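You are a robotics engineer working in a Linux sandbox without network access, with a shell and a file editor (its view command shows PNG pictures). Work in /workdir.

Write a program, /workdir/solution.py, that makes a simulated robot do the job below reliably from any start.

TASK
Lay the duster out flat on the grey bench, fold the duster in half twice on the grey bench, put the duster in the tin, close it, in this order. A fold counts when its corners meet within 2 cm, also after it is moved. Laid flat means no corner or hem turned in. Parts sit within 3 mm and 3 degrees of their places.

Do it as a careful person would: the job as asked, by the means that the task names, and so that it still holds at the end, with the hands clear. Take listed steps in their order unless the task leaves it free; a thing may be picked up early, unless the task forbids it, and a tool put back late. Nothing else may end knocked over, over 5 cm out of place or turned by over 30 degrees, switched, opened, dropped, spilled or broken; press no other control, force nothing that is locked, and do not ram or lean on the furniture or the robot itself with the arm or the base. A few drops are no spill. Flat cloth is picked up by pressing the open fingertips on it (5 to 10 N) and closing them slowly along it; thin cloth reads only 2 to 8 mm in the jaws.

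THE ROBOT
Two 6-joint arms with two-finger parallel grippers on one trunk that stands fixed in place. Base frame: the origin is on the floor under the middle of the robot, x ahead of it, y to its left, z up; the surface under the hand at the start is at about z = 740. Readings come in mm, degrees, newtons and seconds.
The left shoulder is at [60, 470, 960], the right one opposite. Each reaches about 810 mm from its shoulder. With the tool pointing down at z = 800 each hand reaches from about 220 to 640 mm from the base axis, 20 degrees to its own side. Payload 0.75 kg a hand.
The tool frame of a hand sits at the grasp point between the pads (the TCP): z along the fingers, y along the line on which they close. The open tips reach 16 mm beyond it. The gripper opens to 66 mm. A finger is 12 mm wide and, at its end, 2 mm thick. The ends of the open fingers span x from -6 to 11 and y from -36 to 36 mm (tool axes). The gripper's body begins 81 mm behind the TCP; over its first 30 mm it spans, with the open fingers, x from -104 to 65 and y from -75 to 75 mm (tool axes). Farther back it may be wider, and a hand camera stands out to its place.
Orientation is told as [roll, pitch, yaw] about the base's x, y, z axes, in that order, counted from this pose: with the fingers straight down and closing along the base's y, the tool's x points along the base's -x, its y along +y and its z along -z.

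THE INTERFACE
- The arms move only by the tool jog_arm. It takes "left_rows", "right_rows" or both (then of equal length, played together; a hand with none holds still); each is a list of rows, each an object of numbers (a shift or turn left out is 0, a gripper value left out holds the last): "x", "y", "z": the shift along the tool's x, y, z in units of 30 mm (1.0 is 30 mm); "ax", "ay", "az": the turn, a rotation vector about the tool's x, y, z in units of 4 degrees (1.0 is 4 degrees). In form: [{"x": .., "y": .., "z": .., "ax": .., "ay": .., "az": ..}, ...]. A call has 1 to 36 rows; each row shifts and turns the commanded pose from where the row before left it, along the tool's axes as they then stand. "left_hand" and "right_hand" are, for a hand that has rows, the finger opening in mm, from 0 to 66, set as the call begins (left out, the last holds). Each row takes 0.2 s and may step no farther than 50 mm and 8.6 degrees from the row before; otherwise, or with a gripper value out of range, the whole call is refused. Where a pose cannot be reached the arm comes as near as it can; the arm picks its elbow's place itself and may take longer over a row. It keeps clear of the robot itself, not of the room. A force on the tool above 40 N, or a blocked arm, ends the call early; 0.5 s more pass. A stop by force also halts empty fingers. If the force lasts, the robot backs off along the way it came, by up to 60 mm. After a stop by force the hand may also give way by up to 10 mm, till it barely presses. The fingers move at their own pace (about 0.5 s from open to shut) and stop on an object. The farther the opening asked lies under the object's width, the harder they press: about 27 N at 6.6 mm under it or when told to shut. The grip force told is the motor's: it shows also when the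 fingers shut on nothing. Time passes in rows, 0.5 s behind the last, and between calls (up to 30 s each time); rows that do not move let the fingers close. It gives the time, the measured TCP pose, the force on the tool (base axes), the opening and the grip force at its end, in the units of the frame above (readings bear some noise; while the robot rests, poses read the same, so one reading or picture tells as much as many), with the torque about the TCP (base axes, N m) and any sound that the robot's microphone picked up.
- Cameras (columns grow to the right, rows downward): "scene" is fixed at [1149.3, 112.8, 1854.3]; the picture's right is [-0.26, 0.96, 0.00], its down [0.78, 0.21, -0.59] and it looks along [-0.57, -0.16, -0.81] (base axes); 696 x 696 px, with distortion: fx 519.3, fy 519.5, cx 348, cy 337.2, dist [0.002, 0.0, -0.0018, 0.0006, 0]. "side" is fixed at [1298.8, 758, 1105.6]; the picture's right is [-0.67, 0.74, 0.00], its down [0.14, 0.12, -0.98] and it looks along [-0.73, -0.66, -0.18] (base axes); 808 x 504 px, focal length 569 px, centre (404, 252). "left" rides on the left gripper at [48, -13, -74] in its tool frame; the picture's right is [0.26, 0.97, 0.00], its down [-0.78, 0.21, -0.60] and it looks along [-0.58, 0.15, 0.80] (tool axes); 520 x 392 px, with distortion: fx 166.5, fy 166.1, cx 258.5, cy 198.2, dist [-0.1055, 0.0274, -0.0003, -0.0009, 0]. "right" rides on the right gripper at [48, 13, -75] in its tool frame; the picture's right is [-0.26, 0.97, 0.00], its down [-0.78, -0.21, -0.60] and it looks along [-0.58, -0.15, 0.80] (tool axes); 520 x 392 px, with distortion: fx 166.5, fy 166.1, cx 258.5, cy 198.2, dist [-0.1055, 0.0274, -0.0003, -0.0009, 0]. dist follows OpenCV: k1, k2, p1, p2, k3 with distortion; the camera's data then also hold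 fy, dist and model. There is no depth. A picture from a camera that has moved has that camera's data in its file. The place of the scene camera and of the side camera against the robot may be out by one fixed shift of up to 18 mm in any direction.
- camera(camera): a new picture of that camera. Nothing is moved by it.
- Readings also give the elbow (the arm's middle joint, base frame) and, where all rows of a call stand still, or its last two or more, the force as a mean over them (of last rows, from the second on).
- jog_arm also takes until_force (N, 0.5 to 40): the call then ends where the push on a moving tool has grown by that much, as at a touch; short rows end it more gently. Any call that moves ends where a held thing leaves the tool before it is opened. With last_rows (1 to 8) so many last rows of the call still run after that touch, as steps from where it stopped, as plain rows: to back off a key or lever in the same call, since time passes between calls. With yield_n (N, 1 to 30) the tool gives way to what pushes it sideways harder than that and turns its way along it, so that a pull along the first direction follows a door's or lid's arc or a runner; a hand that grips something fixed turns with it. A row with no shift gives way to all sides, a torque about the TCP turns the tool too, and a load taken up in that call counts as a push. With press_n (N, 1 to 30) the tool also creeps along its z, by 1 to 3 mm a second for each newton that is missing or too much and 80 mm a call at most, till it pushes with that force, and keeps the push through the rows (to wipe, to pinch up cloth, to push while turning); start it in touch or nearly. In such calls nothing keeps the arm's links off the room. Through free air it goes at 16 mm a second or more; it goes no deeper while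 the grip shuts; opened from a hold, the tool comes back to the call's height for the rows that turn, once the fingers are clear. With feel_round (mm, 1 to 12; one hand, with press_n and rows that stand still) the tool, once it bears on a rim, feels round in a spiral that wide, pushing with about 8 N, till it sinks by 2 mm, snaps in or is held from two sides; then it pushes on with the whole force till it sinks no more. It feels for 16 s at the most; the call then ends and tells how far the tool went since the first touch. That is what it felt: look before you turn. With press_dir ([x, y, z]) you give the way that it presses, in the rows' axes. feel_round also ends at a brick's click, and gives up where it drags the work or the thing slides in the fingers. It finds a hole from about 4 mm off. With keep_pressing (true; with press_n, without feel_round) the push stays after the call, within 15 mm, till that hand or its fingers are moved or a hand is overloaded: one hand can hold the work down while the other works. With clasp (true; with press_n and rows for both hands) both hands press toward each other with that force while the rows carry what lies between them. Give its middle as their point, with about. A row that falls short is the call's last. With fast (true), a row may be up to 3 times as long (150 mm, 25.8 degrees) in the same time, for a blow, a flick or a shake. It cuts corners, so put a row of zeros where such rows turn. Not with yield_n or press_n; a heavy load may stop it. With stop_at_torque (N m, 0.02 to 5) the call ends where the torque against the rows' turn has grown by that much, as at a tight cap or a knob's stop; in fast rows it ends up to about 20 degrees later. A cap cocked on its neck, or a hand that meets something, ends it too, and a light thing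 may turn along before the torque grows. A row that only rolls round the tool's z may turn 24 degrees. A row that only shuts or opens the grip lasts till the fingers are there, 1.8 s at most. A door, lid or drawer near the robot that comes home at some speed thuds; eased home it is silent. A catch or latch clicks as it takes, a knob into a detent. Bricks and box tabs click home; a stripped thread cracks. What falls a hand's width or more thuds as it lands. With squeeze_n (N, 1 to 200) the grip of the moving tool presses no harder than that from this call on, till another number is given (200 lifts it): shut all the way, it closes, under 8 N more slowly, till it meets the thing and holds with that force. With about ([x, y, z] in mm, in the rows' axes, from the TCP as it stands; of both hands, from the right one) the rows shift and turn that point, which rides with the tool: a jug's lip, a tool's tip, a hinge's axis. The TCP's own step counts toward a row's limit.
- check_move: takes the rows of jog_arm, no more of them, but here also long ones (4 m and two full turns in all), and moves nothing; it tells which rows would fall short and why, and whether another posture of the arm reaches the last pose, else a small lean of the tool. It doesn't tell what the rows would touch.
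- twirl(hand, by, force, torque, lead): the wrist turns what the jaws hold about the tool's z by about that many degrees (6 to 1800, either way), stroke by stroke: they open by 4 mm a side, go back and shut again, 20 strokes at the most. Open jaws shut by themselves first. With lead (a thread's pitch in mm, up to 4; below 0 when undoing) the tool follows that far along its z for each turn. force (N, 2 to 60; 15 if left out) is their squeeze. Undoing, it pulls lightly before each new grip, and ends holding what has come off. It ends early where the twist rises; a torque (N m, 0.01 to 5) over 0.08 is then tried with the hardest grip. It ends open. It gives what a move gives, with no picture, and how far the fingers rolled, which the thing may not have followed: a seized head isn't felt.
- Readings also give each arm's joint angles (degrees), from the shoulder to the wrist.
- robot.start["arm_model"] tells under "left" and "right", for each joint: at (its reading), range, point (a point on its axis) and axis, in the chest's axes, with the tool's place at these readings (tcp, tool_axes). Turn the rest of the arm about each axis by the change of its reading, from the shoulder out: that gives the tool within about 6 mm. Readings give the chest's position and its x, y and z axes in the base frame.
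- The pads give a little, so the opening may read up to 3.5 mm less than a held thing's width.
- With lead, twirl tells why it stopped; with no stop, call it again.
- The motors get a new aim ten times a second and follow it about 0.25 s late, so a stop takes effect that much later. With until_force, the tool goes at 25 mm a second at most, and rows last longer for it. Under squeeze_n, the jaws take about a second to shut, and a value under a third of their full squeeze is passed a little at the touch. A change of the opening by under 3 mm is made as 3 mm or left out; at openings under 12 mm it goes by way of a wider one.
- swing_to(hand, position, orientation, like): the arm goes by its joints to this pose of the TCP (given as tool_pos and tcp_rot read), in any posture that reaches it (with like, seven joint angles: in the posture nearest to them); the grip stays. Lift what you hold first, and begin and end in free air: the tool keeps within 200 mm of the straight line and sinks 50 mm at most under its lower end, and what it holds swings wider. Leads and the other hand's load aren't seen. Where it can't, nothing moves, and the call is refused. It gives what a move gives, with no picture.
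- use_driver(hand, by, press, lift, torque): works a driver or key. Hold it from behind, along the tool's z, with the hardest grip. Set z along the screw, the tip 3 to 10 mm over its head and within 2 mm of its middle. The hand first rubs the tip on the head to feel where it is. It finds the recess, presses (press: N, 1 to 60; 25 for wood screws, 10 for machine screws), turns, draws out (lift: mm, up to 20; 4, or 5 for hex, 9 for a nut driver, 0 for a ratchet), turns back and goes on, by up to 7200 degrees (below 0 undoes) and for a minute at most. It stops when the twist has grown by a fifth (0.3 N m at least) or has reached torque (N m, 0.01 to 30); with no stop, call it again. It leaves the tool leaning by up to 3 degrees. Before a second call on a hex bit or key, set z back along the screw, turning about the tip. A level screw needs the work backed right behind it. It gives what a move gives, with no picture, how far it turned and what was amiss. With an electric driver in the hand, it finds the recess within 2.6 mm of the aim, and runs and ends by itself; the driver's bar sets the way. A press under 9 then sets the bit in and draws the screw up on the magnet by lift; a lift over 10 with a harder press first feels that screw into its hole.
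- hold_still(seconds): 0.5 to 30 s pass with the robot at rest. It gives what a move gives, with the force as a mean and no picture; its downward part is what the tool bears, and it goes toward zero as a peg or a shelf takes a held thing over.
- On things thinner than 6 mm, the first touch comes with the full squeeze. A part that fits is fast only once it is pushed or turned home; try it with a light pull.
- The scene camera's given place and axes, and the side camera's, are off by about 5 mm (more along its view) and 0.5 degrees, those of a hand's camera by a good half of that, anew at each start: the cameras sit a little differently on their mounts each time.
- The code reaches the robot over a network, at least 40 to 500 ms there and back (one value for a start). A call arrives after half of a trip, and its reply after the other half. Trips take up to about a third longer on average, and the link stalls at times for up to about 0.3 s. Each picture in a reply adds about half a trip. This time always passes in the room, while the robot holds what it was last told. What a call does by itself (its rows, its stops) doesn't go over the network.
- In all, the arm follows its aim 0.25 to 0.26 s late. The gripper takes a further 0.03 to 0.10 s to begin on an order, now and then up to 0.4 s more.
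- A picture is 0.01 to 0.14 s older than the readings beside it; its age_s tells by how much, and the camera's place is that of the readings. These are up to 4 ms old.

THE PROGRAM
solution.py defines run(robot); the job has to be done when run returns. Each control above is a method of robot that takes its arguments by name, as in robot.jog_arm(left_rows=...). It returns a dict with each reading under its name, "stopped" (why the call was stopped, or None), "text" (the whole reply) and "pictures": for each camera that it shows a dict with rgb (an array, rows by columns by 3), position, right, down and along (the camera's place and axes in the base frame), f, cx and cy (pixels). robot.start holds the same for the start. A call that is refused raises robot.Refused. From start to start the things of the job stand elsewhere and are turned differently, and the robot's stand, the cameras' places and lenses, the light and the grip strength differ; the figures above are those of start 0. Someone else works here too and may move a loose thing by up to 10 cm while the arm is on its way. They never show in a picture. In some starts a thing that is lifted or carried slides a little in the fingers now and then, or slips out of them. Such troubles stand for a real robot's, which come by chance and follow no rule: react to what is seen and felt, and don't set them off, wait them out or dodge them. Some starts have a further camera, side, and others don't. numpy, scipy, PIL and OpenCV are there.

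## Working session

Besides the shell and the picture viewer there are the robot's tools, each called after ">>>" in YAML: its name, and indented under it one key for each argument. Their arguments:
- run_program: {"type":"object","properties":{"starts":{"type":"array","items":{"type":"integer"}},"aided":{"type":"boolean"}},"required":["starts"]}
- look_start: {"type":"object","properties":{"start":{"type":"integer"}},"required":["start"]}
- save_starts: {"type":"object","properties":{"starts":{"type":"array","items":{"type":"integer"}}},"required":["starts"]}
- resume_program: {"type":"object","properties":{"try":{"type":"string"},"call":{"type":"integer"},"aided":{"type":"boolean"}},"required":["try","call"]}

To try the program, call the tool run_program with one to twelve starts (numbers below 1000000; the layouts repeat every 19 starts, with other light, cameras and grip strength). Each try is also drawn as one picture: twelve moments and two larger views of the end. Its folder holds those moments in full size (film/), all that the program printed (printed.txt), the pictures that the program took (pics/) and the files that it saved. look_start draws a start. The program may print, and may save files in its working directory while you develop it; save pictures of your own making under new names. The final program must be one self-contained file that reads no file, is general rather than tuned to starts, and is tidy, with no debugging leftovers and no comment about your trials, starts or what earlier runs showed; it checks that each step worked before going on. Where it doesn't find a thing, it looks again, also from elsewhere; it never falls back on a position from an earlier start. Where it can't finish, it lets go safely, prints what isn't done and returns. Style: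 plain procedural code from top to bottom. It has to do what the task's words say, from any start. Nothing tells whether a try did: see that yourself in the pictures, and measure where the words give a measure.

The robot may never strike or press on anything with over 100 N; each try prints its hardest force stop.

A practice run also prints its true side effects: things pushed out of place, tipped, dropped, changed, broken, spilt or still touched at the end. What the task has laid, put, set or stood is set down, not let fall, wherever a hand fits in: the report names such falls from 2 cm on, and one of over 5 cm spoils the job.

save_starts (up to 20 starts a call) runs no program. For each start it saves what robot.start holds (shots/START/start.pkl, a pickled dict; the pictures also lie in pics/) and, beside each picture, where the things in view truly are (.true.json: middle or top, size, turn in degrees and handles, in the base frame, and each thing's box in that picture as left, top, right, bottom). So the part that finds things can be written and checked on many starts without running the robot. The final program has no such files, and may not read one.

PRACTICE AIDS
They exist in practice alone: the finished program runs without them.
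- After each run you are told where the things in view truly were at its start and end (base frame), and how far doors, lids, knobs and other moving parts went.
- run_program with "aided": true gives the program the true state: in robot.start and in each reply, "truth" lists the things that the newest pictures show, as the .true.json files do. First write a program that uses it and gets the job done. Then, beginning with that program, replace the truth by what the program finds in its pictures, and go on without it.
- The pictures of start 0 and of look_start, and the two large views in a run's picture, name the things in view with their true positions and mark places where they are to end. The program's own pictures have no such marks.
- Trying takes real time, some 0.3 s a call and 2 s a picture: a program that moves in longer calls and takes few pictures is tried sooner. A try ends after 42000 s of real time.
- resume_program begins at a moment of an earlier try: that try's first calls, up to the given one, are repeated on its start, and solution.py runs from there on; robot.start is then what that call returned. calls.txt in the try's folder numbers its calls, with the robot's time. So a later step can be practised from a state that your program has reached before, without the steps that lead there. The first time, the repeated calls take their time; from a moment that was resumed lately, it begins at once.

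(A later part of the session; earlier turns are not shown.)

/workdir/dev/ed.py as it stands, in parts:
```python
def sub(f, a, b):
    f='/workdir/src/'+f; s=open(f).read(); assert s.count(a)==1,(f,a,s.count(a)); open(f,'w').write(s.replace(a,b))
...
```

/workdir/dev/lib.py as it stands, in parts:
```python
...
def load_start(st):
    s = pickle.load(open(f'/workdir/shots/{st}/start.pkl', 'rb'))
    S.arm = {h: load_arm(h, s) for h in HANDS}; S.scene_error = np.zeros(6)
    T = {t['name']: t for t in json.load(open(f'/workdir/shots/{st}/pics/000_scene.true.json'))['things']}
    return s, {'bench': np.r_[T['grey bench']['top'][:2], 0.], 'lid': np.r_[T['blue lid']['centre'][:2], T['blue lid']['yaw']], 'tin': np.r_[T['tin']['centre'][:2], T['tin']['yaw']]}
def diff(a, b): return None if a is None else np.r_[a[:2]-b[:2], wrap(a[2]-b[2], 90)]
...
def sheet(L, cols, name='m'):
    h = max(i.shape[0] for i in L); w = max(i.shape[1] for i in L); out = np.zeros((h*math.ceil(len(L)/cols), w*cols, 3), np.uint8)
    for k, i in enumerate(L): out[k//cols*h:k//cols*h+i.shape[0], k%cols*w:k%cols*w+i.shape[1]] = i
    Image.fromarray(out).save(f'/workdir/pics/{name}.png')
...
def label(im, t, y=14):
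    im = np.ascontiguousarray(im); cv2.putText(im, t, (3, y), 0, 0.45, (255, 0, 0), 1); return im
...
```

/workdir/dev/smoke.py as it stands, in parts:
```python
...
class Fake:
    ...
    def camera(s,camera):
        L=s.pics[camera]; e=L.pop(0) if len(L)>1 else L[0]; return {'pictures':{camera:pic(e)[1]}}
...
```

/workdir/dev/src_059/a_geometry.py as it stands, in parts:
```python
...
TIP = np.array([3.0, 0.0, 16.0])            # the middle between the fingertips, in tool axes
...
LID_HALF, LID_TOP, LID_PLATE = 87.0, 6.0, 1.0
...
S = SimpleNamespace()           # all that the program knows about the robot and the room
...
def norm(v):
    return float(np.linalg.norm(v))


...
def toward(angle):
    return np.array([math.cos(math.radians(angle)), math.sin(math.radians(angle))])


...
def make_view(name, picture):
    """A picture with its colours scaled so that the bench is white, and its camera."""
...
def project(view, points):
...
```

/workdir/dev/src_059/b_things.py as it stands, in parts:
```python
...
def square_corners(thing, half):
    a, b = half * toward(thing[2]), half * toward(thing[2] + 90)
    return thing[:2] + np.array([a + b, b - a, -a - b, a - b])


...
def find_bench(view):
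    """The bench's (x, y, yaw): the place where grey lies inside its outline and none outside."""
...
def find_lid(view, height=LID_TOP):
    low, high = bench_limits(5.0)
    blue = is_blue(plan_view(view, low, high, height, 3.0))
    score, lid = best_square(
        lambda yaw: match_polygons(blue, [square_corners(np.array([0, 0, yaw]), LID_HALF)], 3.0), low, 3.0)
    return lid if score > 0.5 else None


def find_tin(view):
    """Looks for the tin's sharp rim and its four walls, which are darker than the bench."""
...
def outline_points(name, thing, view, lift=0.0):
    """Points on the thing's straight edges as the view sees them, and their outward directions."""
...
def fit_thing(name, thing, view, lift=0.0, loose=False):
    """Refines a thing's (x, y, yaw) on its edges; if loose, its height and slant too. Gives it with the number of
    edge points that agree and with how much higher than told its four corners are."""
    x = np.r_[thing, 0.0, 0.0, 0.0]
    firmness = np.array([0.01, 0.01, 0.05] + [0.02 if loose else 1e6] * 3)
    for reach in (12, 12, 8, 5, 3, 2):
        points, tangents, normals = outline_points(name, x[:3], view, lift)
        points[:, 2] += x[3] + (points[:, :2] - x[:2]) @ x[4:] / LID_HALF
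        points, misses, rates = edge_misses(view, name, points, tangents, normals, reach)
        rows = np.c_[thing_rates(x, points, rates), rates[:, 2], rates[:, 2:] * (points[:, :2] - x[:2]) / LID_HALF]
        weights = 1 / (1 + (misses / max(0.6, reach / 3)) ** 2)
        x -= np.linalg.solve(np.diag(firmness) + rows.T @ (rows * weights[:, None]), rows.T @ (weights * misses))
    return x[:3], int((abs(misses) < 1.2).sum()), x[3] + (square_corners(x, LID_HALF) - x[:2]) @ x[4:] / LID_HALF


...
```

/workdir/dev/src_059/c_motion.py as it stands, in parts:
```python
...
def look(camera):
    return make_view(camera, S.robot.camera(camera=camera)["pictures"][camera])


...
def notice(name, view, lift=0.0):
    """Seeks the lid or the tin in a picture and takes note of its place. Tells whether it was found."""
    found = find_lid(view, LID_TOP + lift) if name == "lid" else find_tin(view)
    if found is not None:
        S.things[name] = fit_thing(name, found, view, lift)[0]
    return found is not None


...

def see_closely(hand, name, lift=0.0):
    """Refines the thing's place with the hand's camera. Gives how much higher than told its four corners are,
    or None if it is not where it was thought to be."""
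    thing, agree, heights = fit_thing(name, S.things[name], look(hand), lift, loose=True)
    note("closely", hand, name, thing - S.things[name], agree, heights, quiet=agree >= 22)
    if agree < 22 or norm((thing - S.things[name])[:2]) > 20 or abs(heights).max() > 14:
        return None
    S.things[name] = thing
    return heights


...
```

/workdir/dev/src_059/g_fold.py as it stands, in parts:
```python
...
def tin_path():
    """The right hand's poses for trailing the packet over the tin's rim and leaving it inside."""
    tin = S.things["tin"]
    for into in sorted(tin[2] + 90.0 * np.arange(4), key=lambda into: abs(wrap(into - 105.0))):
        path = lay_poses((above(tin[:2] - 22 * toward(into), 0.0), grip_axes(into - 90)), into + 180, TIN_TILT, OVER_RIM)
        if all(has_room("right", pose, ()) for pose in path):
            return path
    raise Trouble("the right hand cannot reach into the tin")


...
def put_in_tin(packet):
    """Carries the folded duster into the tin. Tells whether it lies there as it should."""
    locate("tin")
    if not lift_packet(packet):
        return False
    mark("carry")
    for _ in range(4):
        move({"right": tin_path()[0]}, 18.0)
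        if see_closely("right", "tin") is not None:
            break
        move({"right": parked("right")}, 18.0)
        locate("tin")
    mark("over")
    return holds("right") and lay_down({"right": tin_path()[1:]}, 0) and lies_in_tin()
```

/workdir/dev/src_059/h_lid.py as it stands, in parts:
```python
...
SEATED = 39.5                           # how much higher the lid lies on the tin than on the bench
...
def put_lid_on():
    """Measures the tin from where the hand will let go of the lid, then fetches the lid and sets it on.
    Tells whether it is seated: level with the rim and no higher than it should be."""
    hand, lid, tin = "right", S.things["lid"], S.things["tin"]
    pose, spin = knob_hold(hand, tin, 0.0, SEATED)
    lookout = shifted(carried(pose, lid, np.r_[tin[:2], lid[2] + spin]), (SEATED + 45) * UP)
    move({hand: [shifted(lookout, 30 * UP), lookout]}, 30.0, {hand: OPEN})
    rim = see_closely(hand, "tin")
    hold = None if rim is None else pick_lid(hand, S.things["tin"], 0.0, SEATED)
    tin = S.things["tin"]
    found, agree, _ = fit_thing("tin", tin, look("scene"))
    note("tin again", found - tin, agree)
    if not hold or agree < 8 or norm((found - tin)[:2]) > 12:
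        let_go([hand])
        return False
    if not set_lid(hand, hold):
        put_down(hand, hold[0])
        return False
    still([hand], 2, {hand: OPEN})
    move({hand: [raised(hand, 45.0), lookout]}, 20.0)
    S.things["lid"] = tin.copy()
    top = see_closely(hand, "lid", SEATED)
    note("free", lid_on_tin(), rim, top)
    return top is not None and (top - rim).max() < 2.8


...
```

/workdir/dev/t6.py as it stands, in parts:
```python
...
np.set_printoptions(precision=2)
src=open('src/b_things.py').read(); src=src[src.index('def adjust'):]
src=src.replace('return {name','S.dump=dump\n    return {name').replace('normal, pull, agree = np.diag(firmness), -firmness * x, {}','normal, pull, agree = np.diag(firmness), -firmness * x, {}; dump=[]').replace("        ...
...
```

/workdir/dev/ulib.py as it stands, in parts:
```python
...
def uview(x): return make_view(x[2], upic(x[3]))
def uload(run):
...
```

```bash
cd /workdir; cat > /tmp/e.py <<'EOF'
exec(open('/workdir/dev/ed.py').read())
sub('b_things.py', '''    """Refines a thing's (x, y, yaw) on its edges; if loose, its height and slant too. Gives it with the number of
    edge points that agree and with how much higher than told its four corners are."""''',
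'''    """Refines a thing's (x, y, yaw) on its edges; if loose, from farther off, and its height and slant too. Gives it with how many
    edge points agree on each pair of opposite sides and with how much higher than told its four corners are."""''')
sub('b_things.py', '    for reach in (12, 12, 8, 5, 3, 2):\n', '    for reach in (12, 12, 8, 5, 3, 2) if loose else (3, 3, 2, 2):\n')
sub('b_things.py', '''    return x[:3], int((abs(misses) < 1.2).sum()), x[3] + (square_corners(x, LID_HALF) - x[:2]) @ x[4:] / LID_HALF
''', '''    good = points[abs(misses) < 1.2, :2] - x[:2]
    agree = np.bincount(abs(good @ toward(x[2])) > abs(good @ toward(x[2] + 90)), minlength=2)
    return x[:3], agree, x[3] + (square_corners(x, LID_HALF) - x[:2]) @ x[4:] / LID_HALF
''')
sub('c_motion.py', '''def see_closely(hand, name, lift=0.0):
    """Refines the thing's place with the hand's camera. Gives how much higher than told its four corners are,
    or None if it is not where it was thought to be."""''',
'''def see_closely(hand, name, lift=0.0, least=4):
    """Refines the thing's place with the hand's camera; either pair of its sides has to show at the least so many points.
    Gives how much higher than told its four corners are, or None if it is not where it was thought to be."""''')
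sub('c_motion.py', 'quiet=agree >= 22)', 'quiet=agree.sum() >= 22)')
sub('c_motion.py', '    if agree < 22 or norm(', '    if agree.sum() < 22 or agree.min() < least or norm(')
sub('g_fold.py', 'see_closely("right", "tin") is not None', 'see_closely("right", "tin", least=0) is not None')
sub('h_lid.py', '''    tin = S.things["tin"]
    found, agree, _ = fit_thing("tin", tin, look("scene"))
''', '''    found, agree, _ = fit_thing("tin", tin, look("scene"))
''')
sub('h_lid.py', 'if not hold or agree < 8 or', 'if not hold or agree.sum() < 8 or')
sub('h_lid.py', '    S.things["lid"] = tin.copy()\n', '    S.things["lid"] = S.things["tin"].copy()\n')
EOF
python3 /tmp/e.py; diff -r dev/src_059 src
cat > dev/t93.py <<'EOF'
# the lid phase of unaided tries, replayed on their own pictures with the present perception
exec(open('/workdir/dev/ulib.py').read())
for run in sys.argv[1:]:
    F=uload(run); print(run)
    seq=[x for x in F if x[1]<75]+F[-(48 if '241' in run else 17):]
    for x in seq:
        v=uview(x)
        if x[2]=='scene':
            before=S.things['tin'].copy(); f,a,_=fit_thing('tin',before,v)
            l=find_lid(v); ok=notice('tin',v); notice('lid',v)
            fine=None if l is None else fit_thing('lid',l,v)
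            if x[1]>75: print('  ',x[:3],'tin again',diff(f,before),a,'| noticed',diff(S.things['tin'],before) if ok else None,'| lid fine-coarse',None if l is None else (diff(fine[0],l),fine[1]))
        else:
            tip=v.tcp+v.tool@TIP
            for name,lift in (('lid',0.),('tin',0.)):
                if norm(tip[:2]-S.things[name][:2])<15 and 30<tip[2]-740<110:
                    t,a,h=fit_thing(name,S.things[name],v,lift,loose=True)
                    if name=='tin' and a.sum()<12:
                        name='lid on'; t,a,h=fit_thing('lid',S.things['tin'],v,SEATED+(12 if tip[2]<815 else 0),loose=True)
                    print('  ',x[:3],'HAND',name,round(tip[2]-740),diff(t,S.things['lid' if name=='lid' else 'tin']),a,h)
EOF
(python3 dev/t93.py 059_start24{1..6} > /tmp/a1.txt 2>&1 &) ; python3 dev/t93.py 059_start24{7..9} 059_start25{0..2} > /tmp/a2.txt 2>&1; sleep 12; grep -h "HAND\|start\|Error\|line" /tmp/a1.txt /tmp/a2.txt | cut -c1-150
```

```text
diff -r dev/src_059/b_things.py src/b_things.py
151,152c151,152
<     """Refines a thing's (x, y, yaw) on its edges; if loose, its height and slant too. Gives it with the number of
<     edge points that agree and with how much higher than told its four corners are."""
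---
>     """Refines a thing's (x, y, yaw) on its edges; if loose, from farther off, and its height and slant too. Gives it with how many
>     edge points agree on each pair of opposite sides and with how much higher than told its four corners are."""
155c155
<     for reach in (12, 12, 8, 5, 3, 2):
---
>     for reach in (12, 12, 8, 5, 3, 2) if loose else (3, 3, 2, 2):
162c162,164
<     return x[:3], int((abs(misses) < 1.2).sum()), x[3] + (square_corners(x, LID_HALF) - x[:2]) @ x[4:] / LID_HALF
---
>     good = points[abs(misses) < 1.2, :2] - x[:2]
>     agree = np.bincount(abs(good @ toward(x[2])) > abs(good @ toward(x[2] + 90)), minlength=2)
>     return x[:3], agree, x[3] + (square_corners(x, LID_HALF) - x[:2]) @ x[4:] / LID_HALF
diff -r dev/src_059/c_motion.py src/c_motion.py
164,166c164,166
< def see_closely(hand, name, lift=0.0):
<     """Refines the thing's place with the hand's camera. Gives how much higher than told its four corners are,
<     or None if it is not where it was thought to be."""
---
> def see_closely(hand, name, lift=0.0, least=4):
>     """Refines the thing's place with the hand's camera; either pair of its sides has to show at the least so many points.
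>     Gives how much higher than told its four corners are, or None if it is not where it was thought to be."""
168,169c168,169
<     note("closely", hand, name, thing - S.things[name], agree, heights, quiet=agree >= 22)
<     if agree < 22 or norm((thing - S.things[name])[:2]) > 20 or abs(heights).max() > 14:
---
>     note("closely", hand, name, thing - S.things[name], agree, heights, quiet=agree.sum() >= 22)
>     if agree.sum() < 22 or agree.min() < least or norm((thing - S.things[name])[:2]) > 20 or abs(heights).max() > 14:
diff -r dev/src_059/g_fold.py src/g_fold.py
323c323
<         if see_closely("right", "tin") is not None:
---
>         if see_closely("right", "tin", least=0) is not None:
diff -r dev/src_059/h_lid.py src/h_lid.py
115d114
<     tin = S.things["tin"]
118c117
<     if not hold or agree < 8 or norm((found - tin)[:2]) > 12:
---
>     if not hold or agree.sum() < 8 or norm((found - tin)[:2]) > 12:
126c125
<     S.things["lid"] = tin.copy()
---
>     S.things["lid"] = S.things["tin"].copy()
059_start241
   (27, 30.9, 'left') HAND lid 58 [ 0.7  0.2 -0.2] [21 30] [-0.3 -0.1  0.3  0. ]
   (220, 329.3, 'right') HAND lid 60 [-0.2  1.8  0. ] [26 30] [ 0.2  0.6 -0.4 -0.8]
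   (263, 380.2, 'right') HAND lid 61 [-0.2  3.9  0.1] [0 0] [ 2.   1.9 -0.   0. ]
   (274, 392.9, 'right') HAND lid 59 [1.4 1.1 0.2] [26 18] [ 0.4  0.3 -0.9 -0.9]
   (310, 436.6, 'right') HAND lid 60 [-0.3  2.   0.1] [27 30] [ 0.1  0.4 -0.5 -0.8]
059_start242
   (1698, 2815.3, 'left') HAND lid 59 [ 3.3  3.5 -0.6] [17 32] [-0.9 -0.4 -0.5 -1. ]
   (1713, 2839.6, 'right') HAND tin 96 [ 1.1 -0.8  0.1] [27 20] [-1.  -0.1 -0.6 -1.5]
   (1716, 2844.6, 'right') HAND lid 56 [-2.7  0.8 -0. ] [24 30] [0.8 0.9 1.2 1.1]
   (1723, 2855.6, 'right') HAND lid on 58 [2.6 1.  0.2] [22 17] [-5.3 -2.7 -5.3 -7.9]
   (1731, 2865.0, 'right') HAND lid on 95 [ 1.1 -2.7  0.3] [26 28] [-1.2 -0.2 -0.6 -1.6]
059_start243
   (27, 40.5, 'left') HAND lid 59 [ 0.9  1.1 -0.2] [16 26] [0.4 0.7 0.7 0.5]
   (255, 459.8, 'left') HAND lid 58 [0.5 0.2 2.1] [13  0] [-3.8  3.5  3.1 -4.2]
   (264, 472.4, 'left') HAND lid 61 [0.8 3.4 0. ] [20 28] [0.5 0.3 0.7 0.9]
   (278, 496.8, 'right') HAND tin 97 [-2.5 -3.5 -0.4] [27 32] [ 0.1 -0.2 -0.3  0. ]
   (281, 501.4, 'right') HAND lid 58 [ 0.8 -0.6  0.2] [25 27] [-1.5 -1.5 -1.7 -1.7]
059_start247
   (27, 31.4, 'left') HAND lid 59 [-0.8  0.8 -0.2] [0 0] [-0.6  0.4 -0.4 -1.4]
   (34, 40.1, 'left') HAND lid 60 [ 3.1 -1.1 -0.1] [22 31] [-1.  -0.8 -1.3 -1.4]
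   (1452, 2161.8, 'left') HAND lid 59 [ 6.9 -0.9 -0.2] [21 34] [-0.9 -1.2 -0.2  0. ]
   (1465, 2181.4, 'right') HAND tin 95 [ 0.8 -1.2  0.2] [20 26] [-1.3 -0.7  0.1 -0.5]
   (1468, 2185.8, 'right') HAND lid 59 [-1.9  1.5  0.1] [28 26] [3.1 3.4 3.  2.7]
   (1475, 2195.9, 'right') HAND lid on 57 [-1.6 -0.1  0.5] [15 23] [-5.  -0.5 -1.4 -5.9]
   (1483, 2203.7, 'right') HAND lid on 97 [ 1.6 -2.5  0.2] [26 26] [-1.  -0.7  0.1 -0.1]
059_start248
   (27, 37.6, 'left') HAND lid 59 [ 1.2  1.1 -0. ] [22 29] [-0.9 -0.9 -0.4 -0.4]
   (1427, 2421.2, 'left') HAND lid 57 [2.7 0.5 0.1] [22 31] [-1.5 -1.3 -1.  -1.2]
   (1440, 2442.8, 'right') HAND tin 96 [-2.7 -1.7  0.9] [27 34] [ 0.6  1.3  0.6 -0.1]
   (1443, 2446.9, 'right') HAND lid 60 [-0.7 -0.2  0.5] [25 29] [1.4 1.7 1.6 1.2]
   (1450, 2456.6, 'right') HAND lid on 65 [-3.2 -1.8  1.1] [19 15] [3.6 3.4 2.2 2.5]
   (1458, 2466.1, 'right') HAND lid on 95 [-2.4 -1.9  0.9] [26 28] [ 0.5  1.4  0.7 -0.1]
059_start249
   (27, 40.6, 'left') HAND lid 59 [ 0.4 -0.6  0.2] [20 29] [1.3 1.1 0.7 0.9]
   (277, 491.4, 'left') HAND lid 59 [-0.9  2.8  0. ] [21 29] [1.1 0.9 0.9 1.1]
   (291, 516.1, 'right') HAND tin 97 [-2.7 -4.9  0.6] [27 30] [ 2.4  3.   0.4 -0.1]
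   (294, 520.8, 'right') HAND lid 60 [-4.9 -1.3  0.1] [26 22] [3.3 4.5 2.5 1.3]
   (301, 532.5, 'right') HAND lid on 64 [-1.5 -3.1  0.2] [25 15] [-4.1 -3.6 -5.5 -6. ]
   (309, 542.7, 'right') HAND lid on 97 [ 0.2 -4.5 -0. ] [26 26] [1.8 2.6 1.2 0.5]
059_start250
   (27, 30.6, 'left') HAND lid 59 [ 1.7  0.1 -0. ] [22 31] [-1.4 -0.8 -0.9 -1.5]
   (39, 50.9, 'left') HAND lid 58 [ 2.6  0.1 -0. ] [24 31] [-1.9 -1.3 -1.2 -1.8]
   (2308, 3535.1, 'left') HAND lid 60 [4.4 0.1 0.1] [25 32] [-1.1 -0.8 -0.7 -1. ]
   (2323, 3555.3, 'right') HAND tin 99 [-0.5 -2.6  0.4] [27 18] [-2.2 -1.5 -2.1 -2.9]
   (2326, 3558.8, 'right') HAND lid 58 [0.7 1.7 0. ] [27 31] [-2.7 -1.6 -1.9 -3. ]
   (2333, 3567.3, 'right') HAND lid on 69 [ 1.3 -0.8  0.3] [23 17] [ 4.2  2.5 -0.5  1.2]
   (2341, 3575.2, 'right') HAND lid on 99 [ 0.2 -1.8 -0. ] [27 31] [-1.8 -0.9 -0.2 -1.1]
059_start251
   (27, 37.3, 'left') HAND lid 60 [1.8 0.5 0.1] [16 29] [-1.1 -0.4 -0.1 -0.8]
   (485, 826.6, 'left') HAND lid 59 [3.2 2.8 0. ] [21 29] [-1.6 -0.8 -0.6 -1.4]
   (498, 848.0, 'right') HAND tin 96 [ 1.  -0.3 -0.1] [25 19] [-0.5  0.3 -0.6 -1.4]
   (501, 852.6, 'right') HAND lid 61 [0. 0. 0.] [0 0] [0. 0. 0. 0.]
   (509, 863.5, 'right') HAND tin 94 [ 1.4 -0.2 -0.1] [26 20] [-0.6  0.3 -0.5 -1.4]
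   (512, 868.0, 'right') HAND lid 61 [-0.8  2.8  0.1] [27 27] [-1.2 -0.3 -0.1 -0.9]
   (517, 876.3, 'right') HAND lid on 61 [-1.6 -0.9 -0.6] [23 14] [-3.  -2.5 -4.3 -4.8]
   (525, 886.6, 'right') HAND lid on 93 [ 2.4 -1.  -0.1] [25 29] [-0.8 -0.  -0.2 -1. ]
059_start252
   (27, 31.2, 'left') HAND lid 58 [0. 0. 0.] [0 0] [0. 0. 0. 0.]
   (34, 40.3, 'left') HAND lid 58 [ 1.9  1.  -0.2] [25 31] [-0.7 -0.4 -0.6 -0.9]
   (1043, 1569.4, 'left') HAND lid 60 [ 2.2  0.2 -0.1] [24 31] [-0.3 -0.3 -0.1 -0.1]
   (1056, 1590.5, 'right') HAND tin 97 [ 3.6 -0.6  0.3] [25 20] [-1.9 -1.4 -2.  -2.5]
   (1059, 1594.3, 'right') HAND lid 61 [-0.9  2.4 -0. ] [25 28] [-1.7 -0.4 -1.  -2.2]
   (1064, 1602.4, 'right') HAND lid on 62 [ 3.  -1.9  2.8] [21 16] [ -9.1  -5.7  -7.3 -10.7]
   (1072, 1610.4, 'right') HAND lid on 90 [ 5.6 -0.4  0.2] [25 30] [-1.8 -1.1 -1.2 -1.9]
```

>>> save_starts:
  starts: [321,322,323,324,325,326,327,328,329,330,331,332,333,334,335,336,337,338,339,340]

```text
shots/321: start.pkl, pics/000_scene.true.json, pics/000_right.true.json, pics/000_left.true.json, pics/000_side.true.json
shots/322: start.pkl, pics/000_scene.true.json, pics/000_right.true.json, pics/000_left.true.json, pics/000_side.true.json
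shots/323: start.pkl, pics/000_scene.true.json, pics/000_right.true.json, pics/000_left.true.json, pics/000_side.true.json
shots/324: start.pkl, pics/000_scene.true.json, pics/000_right.true.json, pics/000_left.true.json, pics/000_side.true.json
shots/325: start.pkl, pics/000_scene.true.json, pics/000_right.true.json, pics/000_left.true.json, pics/000_side.true.json
shots/326: start.pkl, pics/000_scene.true.json, pics/000_right.true.json, pics/000_left.true.json, pics/000_side.true.json
shots/327: start.pkl, pics/000_scene.true.json, pics/000_right.true.json, pics/000_left.true.json, pics/000_side.true.json
shots/328: start.pkl, pics/000_scene.true.json, pics/000_right.true.json, pics/000_left.true.json, pics/000_side.true.json
shots/329: start.pkl, pics/000_scene.true.json, pics/000_right.true.json, pics/000_left.true.json, pics/000_side.true.json
shots/330: start.pkl, pics/000_scene.true.json, pics/000_right.true.json, pics/000_left.true.json, pics/000_side.true.json
shots/331: start.pkl, pics/000_scene.true.json, pics/000_right.true.json, pics/000_left.true.json, pics/000_side.true.json
shots/332: start.pkl, pics/000_scene.true.json, pics/000_right.true.json, pics/000_left.true.json, pics/000_side.true.json
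shots/333: start.pkl, pics/000_scene.true.json, pics/000_right.true.json, pics/000_left.true.json, pics/000_side.true.json
shots/334: start.pkl, pics/000_scene.true.json, pics/000_right.true.json, pics/000_left.true.json, pics/000_side.true.json
shots/335: start.pkl, pics/000_scene.true.json, pics/000_right.true.json, pics/000_left.true.json, pics/000_side.true.json
shots/336: start.pkl, pics/000_scene.true.json, pics/000_right.true.json, pics/000_left.true.json, pics/000_side.true.json
shots/337: start.pkl, pics/000_scene.true.json, pics/000_right.true.json, pics/000_left.true.json, pics/000_side.true.json
shots/338: start.pkl, pics/000_scene.true.json, pics/000_right.true.json, pics/000_left.true.json, pics/000_side.true.json
shots/339: start.pkl, pics/000_scene.true.json, pics/000_right.true.json, pics/000_left.true.json, pics/000_side.true.json
shots/340: start.pkl, pics/000_scene.true.json, pics/000_right.true.json, pics/000_left.true.json, pics/000_side.true.json
```

```bash
cd /workdir; cat > dev/t94.py <<'EOF'
exec(open('/workdir/dev/lib.py').read())
def note(*a, **k): pass
for st in sys.argv[1:]:
    try: s,T=load_start(st)
    except KeyError as e: print(st,'truth lacks',e); continue
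    v=make_view('scene',s['pictures']['scene']); S.things={'bench':find_bench(v)}
    out=[f"{st} cam{v.place.round()} bench{diff(S.things['bench'],T['bench'])[:2]}"]; bad=norm((S.things['bench']-T['bench'])[:2])>45
    for n in ('lid','tin'):
        c=find_lid(v) if n=='lid' else find_tin(v)
        if c is None: out.append(n+' NONE'); bad=True; continue
        f,a,_=fit_thing(n,c,v); f2,a2,_=fit_thing(n,f,v)
        out.append(f"{n} {diff(f,T[n])} step{diff(f,c)} {a}"); bad|=norm((f-T[n])[:2])>40 or norm((f-c)[:2])>10 or a2.sum()<12 or norm((f2-f)[:2])>6
    print('!!' if bad else '  ',*out)
EOF
(python3 dev/t94.py {301..320} {241..252} > /tmp/b1.txt 2>&1 &); python3 dev/t94.py {321..340} {0..18} > /tmp/b2.txt 2>&1; sleep 3; cat /tmp/b1.txt /tmp/b2.txt | cut -c1-190; grep -h "tin again" /tmp/a1.txt /tmp/a2.txt | awk '{print}' | cut -c1-170 | sed -n '1,400p' | grep -v "again \[ *-\?[0-2]\.[0-9]* *-\?[0-2]\.[0-9]* " | head -50
```

```text
   301 cam[1115.  663. 1536.] bench[12. 10.] lid [ 2.4  0.7 -0.2] step[-0.6 -3.3 -0.2] [39 18] tin [4.4 5.4 0.1] step[-2.6 -0.6  1.1] [20 20]
   302 cam[1151.  369. 1849.] bench[ 8. -2.] lid [ 9.2 -5.5 -0.3] step[ 0.2 -1.5 -2.3] [37 20] tin [12.3  1.9 -0.3] step[-0.7 -0.1 -0.3] [20 20]
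   303 cam[ 846.  767. 1586.] bench[12. -8.] lid [  3.1 -14.1   0.4] step[-0.9 -0.1 -0.6] [20 20] tin [  5.8 -12.2   0.9] step[ 0.8 -3.2  0.9] [20 20]
   304 cam[ 860. -872. 1634.] bench[-2.  2.] lid [-5.8  0.3 -0. ] step[-1.8  0.3  1. ] [20 20] tin [-4.5  4.5  0.3] step[-0.5 -1.5  0.3] [19 20]
!! 305 cam[ 929.  822. 1636.] bench[56. -6.] lid [19.3 -6.7  0.4] step[ 1.3  0.3 -2.6] [20 20] tin [24.9  2.7 -0.1] step[ 0.9 -0.3 -1.1] [20 20]
   306 cam[ 835.  805. 1661.] bench[24. -4.] lid [ 13.7 -10.6  -0. ] step[ 1.7 -1.6 -1. ] [20 40] tin [ 17.5 -10.4   0.3] step[ 1.5 -3.4 -0.7] [20 20]
   307 cam[1419.  -58. 1587.] bench[ 2. -6.] lid [-5.2  3.9  0.3] step[-2.2  2.9  1.3] [40 20] tin [ 0.8 -1.1  0.3] step[-1.2 -1.1 -1.7] [ 0 20]
   308 cam[1332.  458. 1528.] bench[18. -6.] lid [20.4 -8.  -0.5] step[1.4 1.  1.5] [20 20] tin [18.6 -1.7 -0.6] step[-0.4 -2.7  0.4] [20 20]
   309 cam[1323. -332. 1669.] bench[0. 2.] lid [ 4.4 -6.5 -0.9] step[-0.6 -0.5 -0.9] [39 20] tin [ 1.5  6.9 -0.9] step[-0.5 -0.1  1.1] [20 20]
   310 cam[1006. -625. 1772.] bench[ 10. -18.] lid [  7.1 -18.7   0.2] step[-0.9  1.3 -1.8] [20 20] tin [ 12.8 -13.    0.8] step[-2.2  1.  -1.2] [ 0 20]
   311 cam[1285. -407. 1582.] bench[ 4. -8.] lid [ -2.9 -10.8   0.7] step[-2.9 -0.8  0.7] [20 20] tin [ 1.2 -8.7 -0.4] step[-0.8 -0.7  0.6] [16 20]
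   312 cam[1312.  356. 1648.] bench[10.  4.] lid [7.6 0.8 0.3] step[0.6 0.8 0.3] [20 20] tin [12.8  6.2  0.6] step[-1.2 -0.8  0.6] [20 20]
   313 cam[ 876. -582. 1866.] bench[ 6. -6.] lid [-2.1 -7.8  0.3] step[0.9 1.2 0.3] [20 40] tin [-0.4 -9.5  0.5] step[-1.4  2.5  0.5] [20 20]
   314 cam[1453.  215. 1493.] bench[ 6. -6.] lid [ 2.3 -9.3  0. ] step[-0.7 -0.3  0. ] [20 20] tin [10.2 -8.3  0.8] step[ 2.2 -0.3 -1.2] [20 20]
   315 cam[1199. -120. 1813.] bench[ 14. -22.] lid [  6.9 -18.2  -0.1] step[-0.1  0.8 -1.1] [40 20] tin [  7.8 -14.9   0.6] step[-1.2 -1.9 -0.4] [20 20]
   316 cam[1216. -326. 1734.] bench[16.  4.] lid [14.   3.1  0.2] step[ 2.   0.1 -1.8] [20 20] tin [14.3 10.2 -0.1] step[ 0.3 -1.8 -1.1] [20 20]
   317 cam[1212.  -51. 1773.] bench[0. 4.] lid [-7.   3.3 -0.2] step[-1.   1.3 -1.2] [40 20] tin [-5.9  8.9 -0.2] step[ 0.1 -1.1 -0.2] [19  0]
   318 cam[1532.   63. 1517.] bench[22. -2.] lid [19.9 -4.6  0.4] step[-1.1 -0.6  0.4] [40 20] tin [23.   1.3  0.1] step[ 1.  -2.7  0.1] [20 20]
   319 cam[1319.  485. 1490.] bench[20. 16.] lid [15.2 11.5  0.1] step[-0.8 -1.5  0.1] [20 20] tin [15.4 14.8 -0.2] step[ 0.4 -1.2 -0.2] [20 20]
   320 cam[ 794. -657. 1834.] bench[  4. -14.] lid [  1.  -20.9   0.2] step[-0.   2.1  3.2] [20 40] tin [ 7.8 -5.8 -0.1] step[-0.2  0.2 -2.1] [ 0 20]
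!! 241 cam[1428.  176. 1483.] bench[-12.  -4.] lid [-34.5 -13.1   0.1] step[-3.5 -2.1 -0.9] [40  7] tin [-35.3 -26.6   1.1] step[ 3.7 -4.6  4.1] [14  0]
!! 242 cam[ 794.  785. 1672.] bench[ 2. 10.] lid NONE tin [-4.9  2.7  0.1] step[-0.9 -1.3  0.1] [20 20]
   243 cam[1374.  -59. 1587.] bench[28.  4.] lid [13.5 -1.2  1.1] step[-1.5  0.8 -1.9] [20 20] tin [25.4  0.8  1.5] step[-0.6 -2.2  1.5] [20 20]
   244 cam[1481.  636. 1764.] bench[16.  2.] lid [12.4 -1.9 -0.1] step[ 0.4 -0.9 -0.1] [39 18] tin [17.2  7.2  0. ] step[0.2 0.2 1. ] [ 0 20]
   245 cam[ 988. -598. 1759.] bench[-20.  14.] lid [-14.2   8.9  -0.2] step[-1.2  2.9  0.8] [20 40] tin [-14.    6.9  -0.3] step[-2.   0.9 -0.3] [ 0 20]
   246 cam[1440. -101. 1477.] bench[12. -8.] lid [-6.5 -3.3  0.6] step[-4.5  1.7 -0.4] [20 20] tin [-0.3 -4.   0.7] step[-2.3 -1.   0.7] [20 20]
   247 cam[1294. -291. 1706.] bench[-14.   2.] lid [-16.9   8.6   0.2] step[-0.9  0.6  1.2] [38 20] tin [-10.7   8.3   0.8] step[-2.7 -0.7  0.8] [20 20]
   248 cam[ 980. -757. 1531.] bench[  8. -18.] lid [  4.5 -23.4   0.5] step[ 1.5  1.6 -2.5] [20 20] tin [  9.7 -16.5   0.1] step[ 0.7  1.5 -0.9] [20 20]
   249 cam[1343. -115. 1622.] bench[32. -8.] lid [ 31.  -15.5   0.2] step[ 5.   0.5 -0.8] [20 20] tin [37.6 -5.   0.7] step[ 1.6  0.  -0.3] [20 20]
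   250 cam[1223.  308. 1774.] bench[-2.  2.] lid [-2.8  3.5  0.4] step[-1.8  3.5  1.4] [37 20] tin [3.7 2.9 0.4] step[-0.3 -2.1 -1.6] [20 20]
   251 cam[1268.  322. 1689.] bench[-14.   6.] lid [-16.2   2.5   0.1] step[-0.2  2.5 -0.9] [40 20] tin [-8.2  4.  -0. ] step[-1.2 -3.   1. ] [20 20]
   252 cam[1649. -280. 1873.] bench[-8. -2.] lid [-3.8  6.6 -0.6] step[-0.8  2.6 -0.6] [38 20] tin [-6.4  6.4 -0.3] step[-2.4 -1.6  1.7] [16 20]
   321 cam[1164. -579. 1650.] bench[-24. -10.] lid [-20.5   1.6  -0.2] step[-0.5  1.6  0.8] [20 39] tin [-19.6  -1.4  -0.1] step[-3.6  1.6 -0.1] [ 0 20]
   322 cam[1026. -770. 1653.] bench[ 12. -20.] lid [  8.6 -22.8   0.4] step[-1.4  0.2 -0.6] [20 20] tin [  9.5 -17.9   0.3] step[-1.5  0.1  0.3] [20 20]
   323 cam[1036. -556. 1798.] bench[  2. -18.] lid [  2.6 -12.8   0.3] step[-0.4  1.2  1.3] [40 20] tin [  7.8 -10.6   0.9] step[-4.2  0.4  0.9] [20 20]
   324 cam[1328. -267. 1578.] bench[24.  2.] lid [18.6  2.   0.3] step[-0.4  1.   0.3] [20 20] tin [20.9  6.5 -0.3] step[-1.1 -1.5 -1.3] [20 20]
   325 cam[ 957.  880. 1478.] bench[32.  4.] lid [ 3.6  0.5 -0.9] step[-1.4 -1.5  1.1] [40 20] tin [ 0.6  1.1 -0.7] step[ 0.6 -2.9 -1.7] [20 20]
   326 cam[1081. -234. 1868.] bench[-2.  6.] lid [ 0.3  2.4 -0.2] step[-1.7  1.4  0.8] [40 20] tin [1.7 6.  0. ] step[0.7 0.  1. ] [ 0 20]
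   327 cam[ 946.  857. 1488.] bench[10.  2.] lid [ 9.1 -7.3  0. ] step[-1.9 -0.3  2. ] [20 40] tin [13.6 -9.2 -0.1] step[-0.4 -0.2  0.9] [20 20]
   328 cam[1483.  284. 1539.] bench[20. 10.] lid [18.8  6.7 -0.8] step[ 2.8  1.7 -0.8] [20 20] tin [20.  21.6 -0.3] step[1.  0.6 1.7] [20 20]
   329 cam[1256. -375. 1713.] bench[-10.   2.] lid [-12.9  -1.5  -0.1] step[-0.9  1.5  0.9] [20 20] tin [-7.1 -0.9  0.4] step[-2.1 -0.9 -1.6] [20 20]
   330 cam[1206. -200. 1755.] bench[20.  0.] lid [ 2.7 16.3  0.1] step[-1.3  0.3  0.1] [40 20] tin [ 2.7 11.7 -0.6] step[-3.3 -0.3  0.4] [ 0 20]
   331 cam[1322.  319. 1653.] bench[2. 0.] lid [-1.4 -0.8  0.6] step[-0.4  0.2  0.6] [20 20] tin [5.2 1.4 0.6] step[-0.8 -1.6 -2.4] [20 20]
   332 cam[1190. -502. 1711.] bench[-6.  2.] lid [-10.8   6.9   0.3] step[-1.8  1.9  0.3] [20 39] tin [-5.3  3.6  0.6] step[-3.3 -1.4  0.6] [17 20]
   333 cam[1053. 1021. 1828.] bench[-2. 14.] lid [-0.8 11.7 -0.5] step[ 4.2  0.7 -0.5] [20 40] tin [ 4.2 29.1  0.3] step[ 1.2 -0.9 -1.7] [20 20]
   334 cam[1161. -254. 1805.] bench[10.  6.] lid [12.2 -0.1 -1. ] step[ 0.2 -0.1 -2. ] [40 20] tin [ 8.5 21.  -0.8] step[ 0.5 -0.  -1.8] [ 0 20]
   335 cam[ 856. -741. 1786.] bench[20. -8.] lid [ 7.8 12.7  0. ] step[-2.2  3.7 -2. ] [20 40] tin [5.4 4.4 0.1] step[-3.6  1.4 -0.9] [ 0 20]
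   336 cam[1280. -102. 1700.] bench[4. 0.] lid [-5.5 -3.2 -0.4] step[0.5 0.8 1.6] [20 19] tin [-1.9 -1.3  0.1] step[ 0.1 -1.3  0.1] [18  0]
   337 cam[ 919. -715. 1776.] bench[10. -2.] lid [ 8.5 -3.8  0.8] step[-0.5 -0.8  0.8] [20 20] tin [11.8  2.3  0.4] step[-1.2  1.3  0.4] [20 20]
   338 cam[1164. -193. 1794.] bench[12. -4.] lid [6.4 4.1 0.1] step[-1.6 -0.9  0.1] [40 20] tin [ 3.9  4.7 -0.1] step[-3.1 -0.3 -0.1] [ 0 20]
   339 cam[1085.  374. 1782.] bench[20.  2.] lid [14.6 -3.1 -0.3] step[1.6 0.9 2.7] [40 19] tin [14.1  3.9 -0.5] step[-0.9 -0.1  3.5] [ 0 20]
   340 cam[1049. -640. 1685.] bench[-4. 14.] lid [-0.4  5.7 -0.1] step[-0.4  2.7 -2.1] [20 40] tin [2.9 0.5 0.3] step[-1.1  0.5  0.3] [ 0 20]
   0 cam[1149.  113. 1854.] bench[10. -2.] lid [10.2  0.1  0.4] step[2.2 2.1 1.4] [32 20] tin [11.6  5.2  0.7] step[-1.4 -2.8  0.7] [20 18]
   1 cam[1124. -526. 1642.] bench[  8. -14.] lid [  5.5 -17.5   0.4] step[-0.5  1.5  0.4] [20 20] tin [  8.7 -11.3  -0. ] step[-0.3 -0.3 -1. ] [20 20]
!! 2 cam[1436.  161. 1474.] bench[56. -4.] lid [14.5 -5.3 -0.4] step[ 0.5  0.7 -1.4] [20 20] tin [14.3  0.9  0. ] step[-0.7 -1.1 -1. ] [20 20]
   3 cam[1365. -159. 1634.] bench[-14.   6.] lid [-16.5  11.   -0.2] step[-3.5  1.   0.8] [40 20] tin [-16.6   9.   -0.1] step[0.4 0.  0.9] [ 0 20]
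   4 cam[1321. -513. 1562.] bench[18.  2.] lid [14.   3.4 -0.6] step[-2.   1.4  1.4] [20 20] tin [10.2  8.2 -1. ] step[-2.8 -0.8  0. ] [20 20]
   5 cam[1464.  442. 1488.] bench[ 8. -6.] lid [10.9 -9.5 -0.4] step[ 0.9 -1.5 -0.4] [20 20] tin [ 13.  -10.3   0.1] step[-3.  -3.3 -0.9] [20 20]
!! 6 cam[ 874.  882. 1505.] bench[10. 18.] lid [10.3 19.7 -0.2] step[ 2.3  0.7 -2.2] [20 20] tin [12.9 46.6  0.1] step[ 0.9  0.6 -1.9] [20 20]
   7 cam[1016. -472. 1797.] bench[  4. -16.] lid [ -1.4 -16.8   0.8] step[-1.4 -1.8  0.8] [20 20] tin [ 1.3 -9.8  0. ] step[-0.7  0.2  1. ] [18 20]
   8 cam[1211. -116. 1811.] bench[10. -4.] lid [ 9.7 -2.9  0.2] step[-0.3 -0.9  0.2] [20 20] tin [10.3  0.8  0.2] step[-0.7 -0.2  0.2] [ 0 20]
   9 cam[1082. -667. 1688.] bench[ -2. -10.] lid [ -0.5 -10.7  -0.4] step[ 1.5  2.3 -0.4] [20 40] tin [-2.  -5.2 -0. ] step[-2.  -1.2 -0. ] [20 20]
   10 cam[ 843.  912. 1475.] bench[ -6. -10.] lid [ -3.  -19.2   0.1] step[-0.  -3.2  0.1] [20 40] tin [ -1.  -27.2   0.7] step[ 0.  -0.2 -1.3] [20 20]
   11 cam[1478.   19. 1520.] bench[18.  2.] lid [13.7 -0.9 -0.4] step[-0.3  0.1 -1.4] [20 20] tin [19.1  2.3 -0.1] step[ 0.1 -2.7 -1.1] [20 20]
   12 cam[1154. -425. 1758.] bench[  8. -12.] lid [  9.1 -15.7  -0.1] step[2.1 0.3 0.9] [20 20] tin [ 4.3 -3.  -0.3] step[-1.7 -2.  -1.3] [20 20]
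!! 13 cam[1222. -252. 1725.] bench[12. -4.] lid [4.1 0.2 0. ] step[-0.9 -0.8 -1. ] [20 17] tin [ 9. 11.  0.] step[0. 0. 0.] [0 0]
   14 cam[1352. -401. 1592.] bench[ 6. -6.] lid [ 1.1 -0.5  0.1] step[-0.9  1.5  0.1] [20 20] tin [-3.9  2.8 -0.4] step[-3.9 -0.2 -0.4] [17 20]
   15 cam[1192. -200. 1768.] bench[12.  0.] lid [ 4.5 -3.8  0.7] step[-0.5 -0.8 -2.3] [40 20] tin [ 8.4 11.8  0.5] step[-1.6 -0.2  0.5] [ 0 20]
!! 16 cam[1063.  759. 1472.] bench[24. 18.] lid [17.3 11.4 -0.1] step[ 0.3 -0.6 -0.1] [40 18] tin [27.3 30.9 -0.1] step[ 2.3 -1.1  3.9] [20 20]
   17 cam[1142.  823. 1542.] bench[-20.  10.] lid [-15.9   2.   -0.4] step[-2.9 -0.   0.6] [40 20] tin [-22.6  -2.6  -0.4] step[-1.6 -4.6 -0.4] [20 20]
   18 cam[1196. -803. 2009.] bench[4. 4.] lid [-6.5 -2.   0. ] step[-2.5 -0.  -1. ] [20 20] tin [-6.2 -4.6 -0. ] step[-3.2  1.4 -0. ] [ 0 20]
   (248, 365.3, 'scene') tin again [10.2  3.3 -1.3] [ 1 19] | noticed [-54.9 -17.2  -0.7] | lid fine-coarse (array([-2.7,  1.7,  0.1]), array([40, 20]))
   (258, 373.8, 'scene') tin again [6.2 0.2 0.1] [16  2] | noticed [7.2 0.3 0.1] | lid fine-coarse (array([-2.7,  1.7,  0.1]), array([40, 20]))
   (303, 429.6, 'scene') tin again [10.9  9.6  2.5] [11 16] | noticed [-55.5   6.4   2.8] | lid fine-coarse (array([-2.2,  1.6,  1.6]), array([40, 20]))
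   (325, 453.6, 'scene') tin again [ 5.5  0.6 -0.5] [16  2] | noticed [ 4.3  0.5 -0.5] | lid fine-coarse (array([-2.2,  1.5,  1.6]), array([40, 20]))
   (333, 461.5, 'scene') tin again [ 4.4  0.5 -0.4] [16  1] | noticed [ 5.8  0.6 -0.4] | lid fine-coarse (array([-2.2,  1.6,  1.6]), array([40, 20]))
   (1694, 2809.7, 'scene') tin again [ 1.6 -3.7  0.5] [20 20] | noticed [ 1.6 -3.7  0.5] | lid fine-coarse (array([ 0.6, -1.3, -2.2]), array([39, 34]))
   (1423, 2415.2, 'scene') tin again [ 1.1 -3.6 -0. ] [20 15] | noticed [ 1.1 -3.6 -0. ] | lid fine-coarse (array([ 2.8, -1.2, -0.3]), array([20, 20]))
   (273, 485.1, 'scene') tin again [ 3.7 -4.1  0.2] [20 20] | noticed [ 3.7 -4.1  0.2] | lid fine-coarse (array([-0.9,  2.2, -0.9]), array([20, 20]))
   (2277, 3484.8, 'scene') tin again [-6.4 -0.6  0.3] [2 6] | noticed [-87.8 -18.2   0.4] | lid fine-coarse (array([ 2.2, -1.2, -2.8]), array([40, 20]))
```

```bash
cd /workdir; cat > dev/t95.py <<'EOF'
exec(open('/workdir/dev/lib.py').read())
def note(*a, **k): pass
L=[]
for st in (13,241,305,2):
    s,T=load_start(st); v=make_view('scene',s['pictures']['scene']); S.things={'bench':find_bench(v)}
    im=np.ascontiguousarray(s['pictures']['scene']['rgb']); c=find_tin(v)
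    for n,t in (('tin',c),('bench',S.things['bench'])):
        for p in project(v,outline_points(n,t,v)[0]): cv2.circle(im,tuple(map(int,p)),1,(255,0,0),-1)
    L.append(label(im[100:600,50:650],str(st)))
sheet(L,2)
EOF
python3 dev/t95.py
```

```text
(no output)
```

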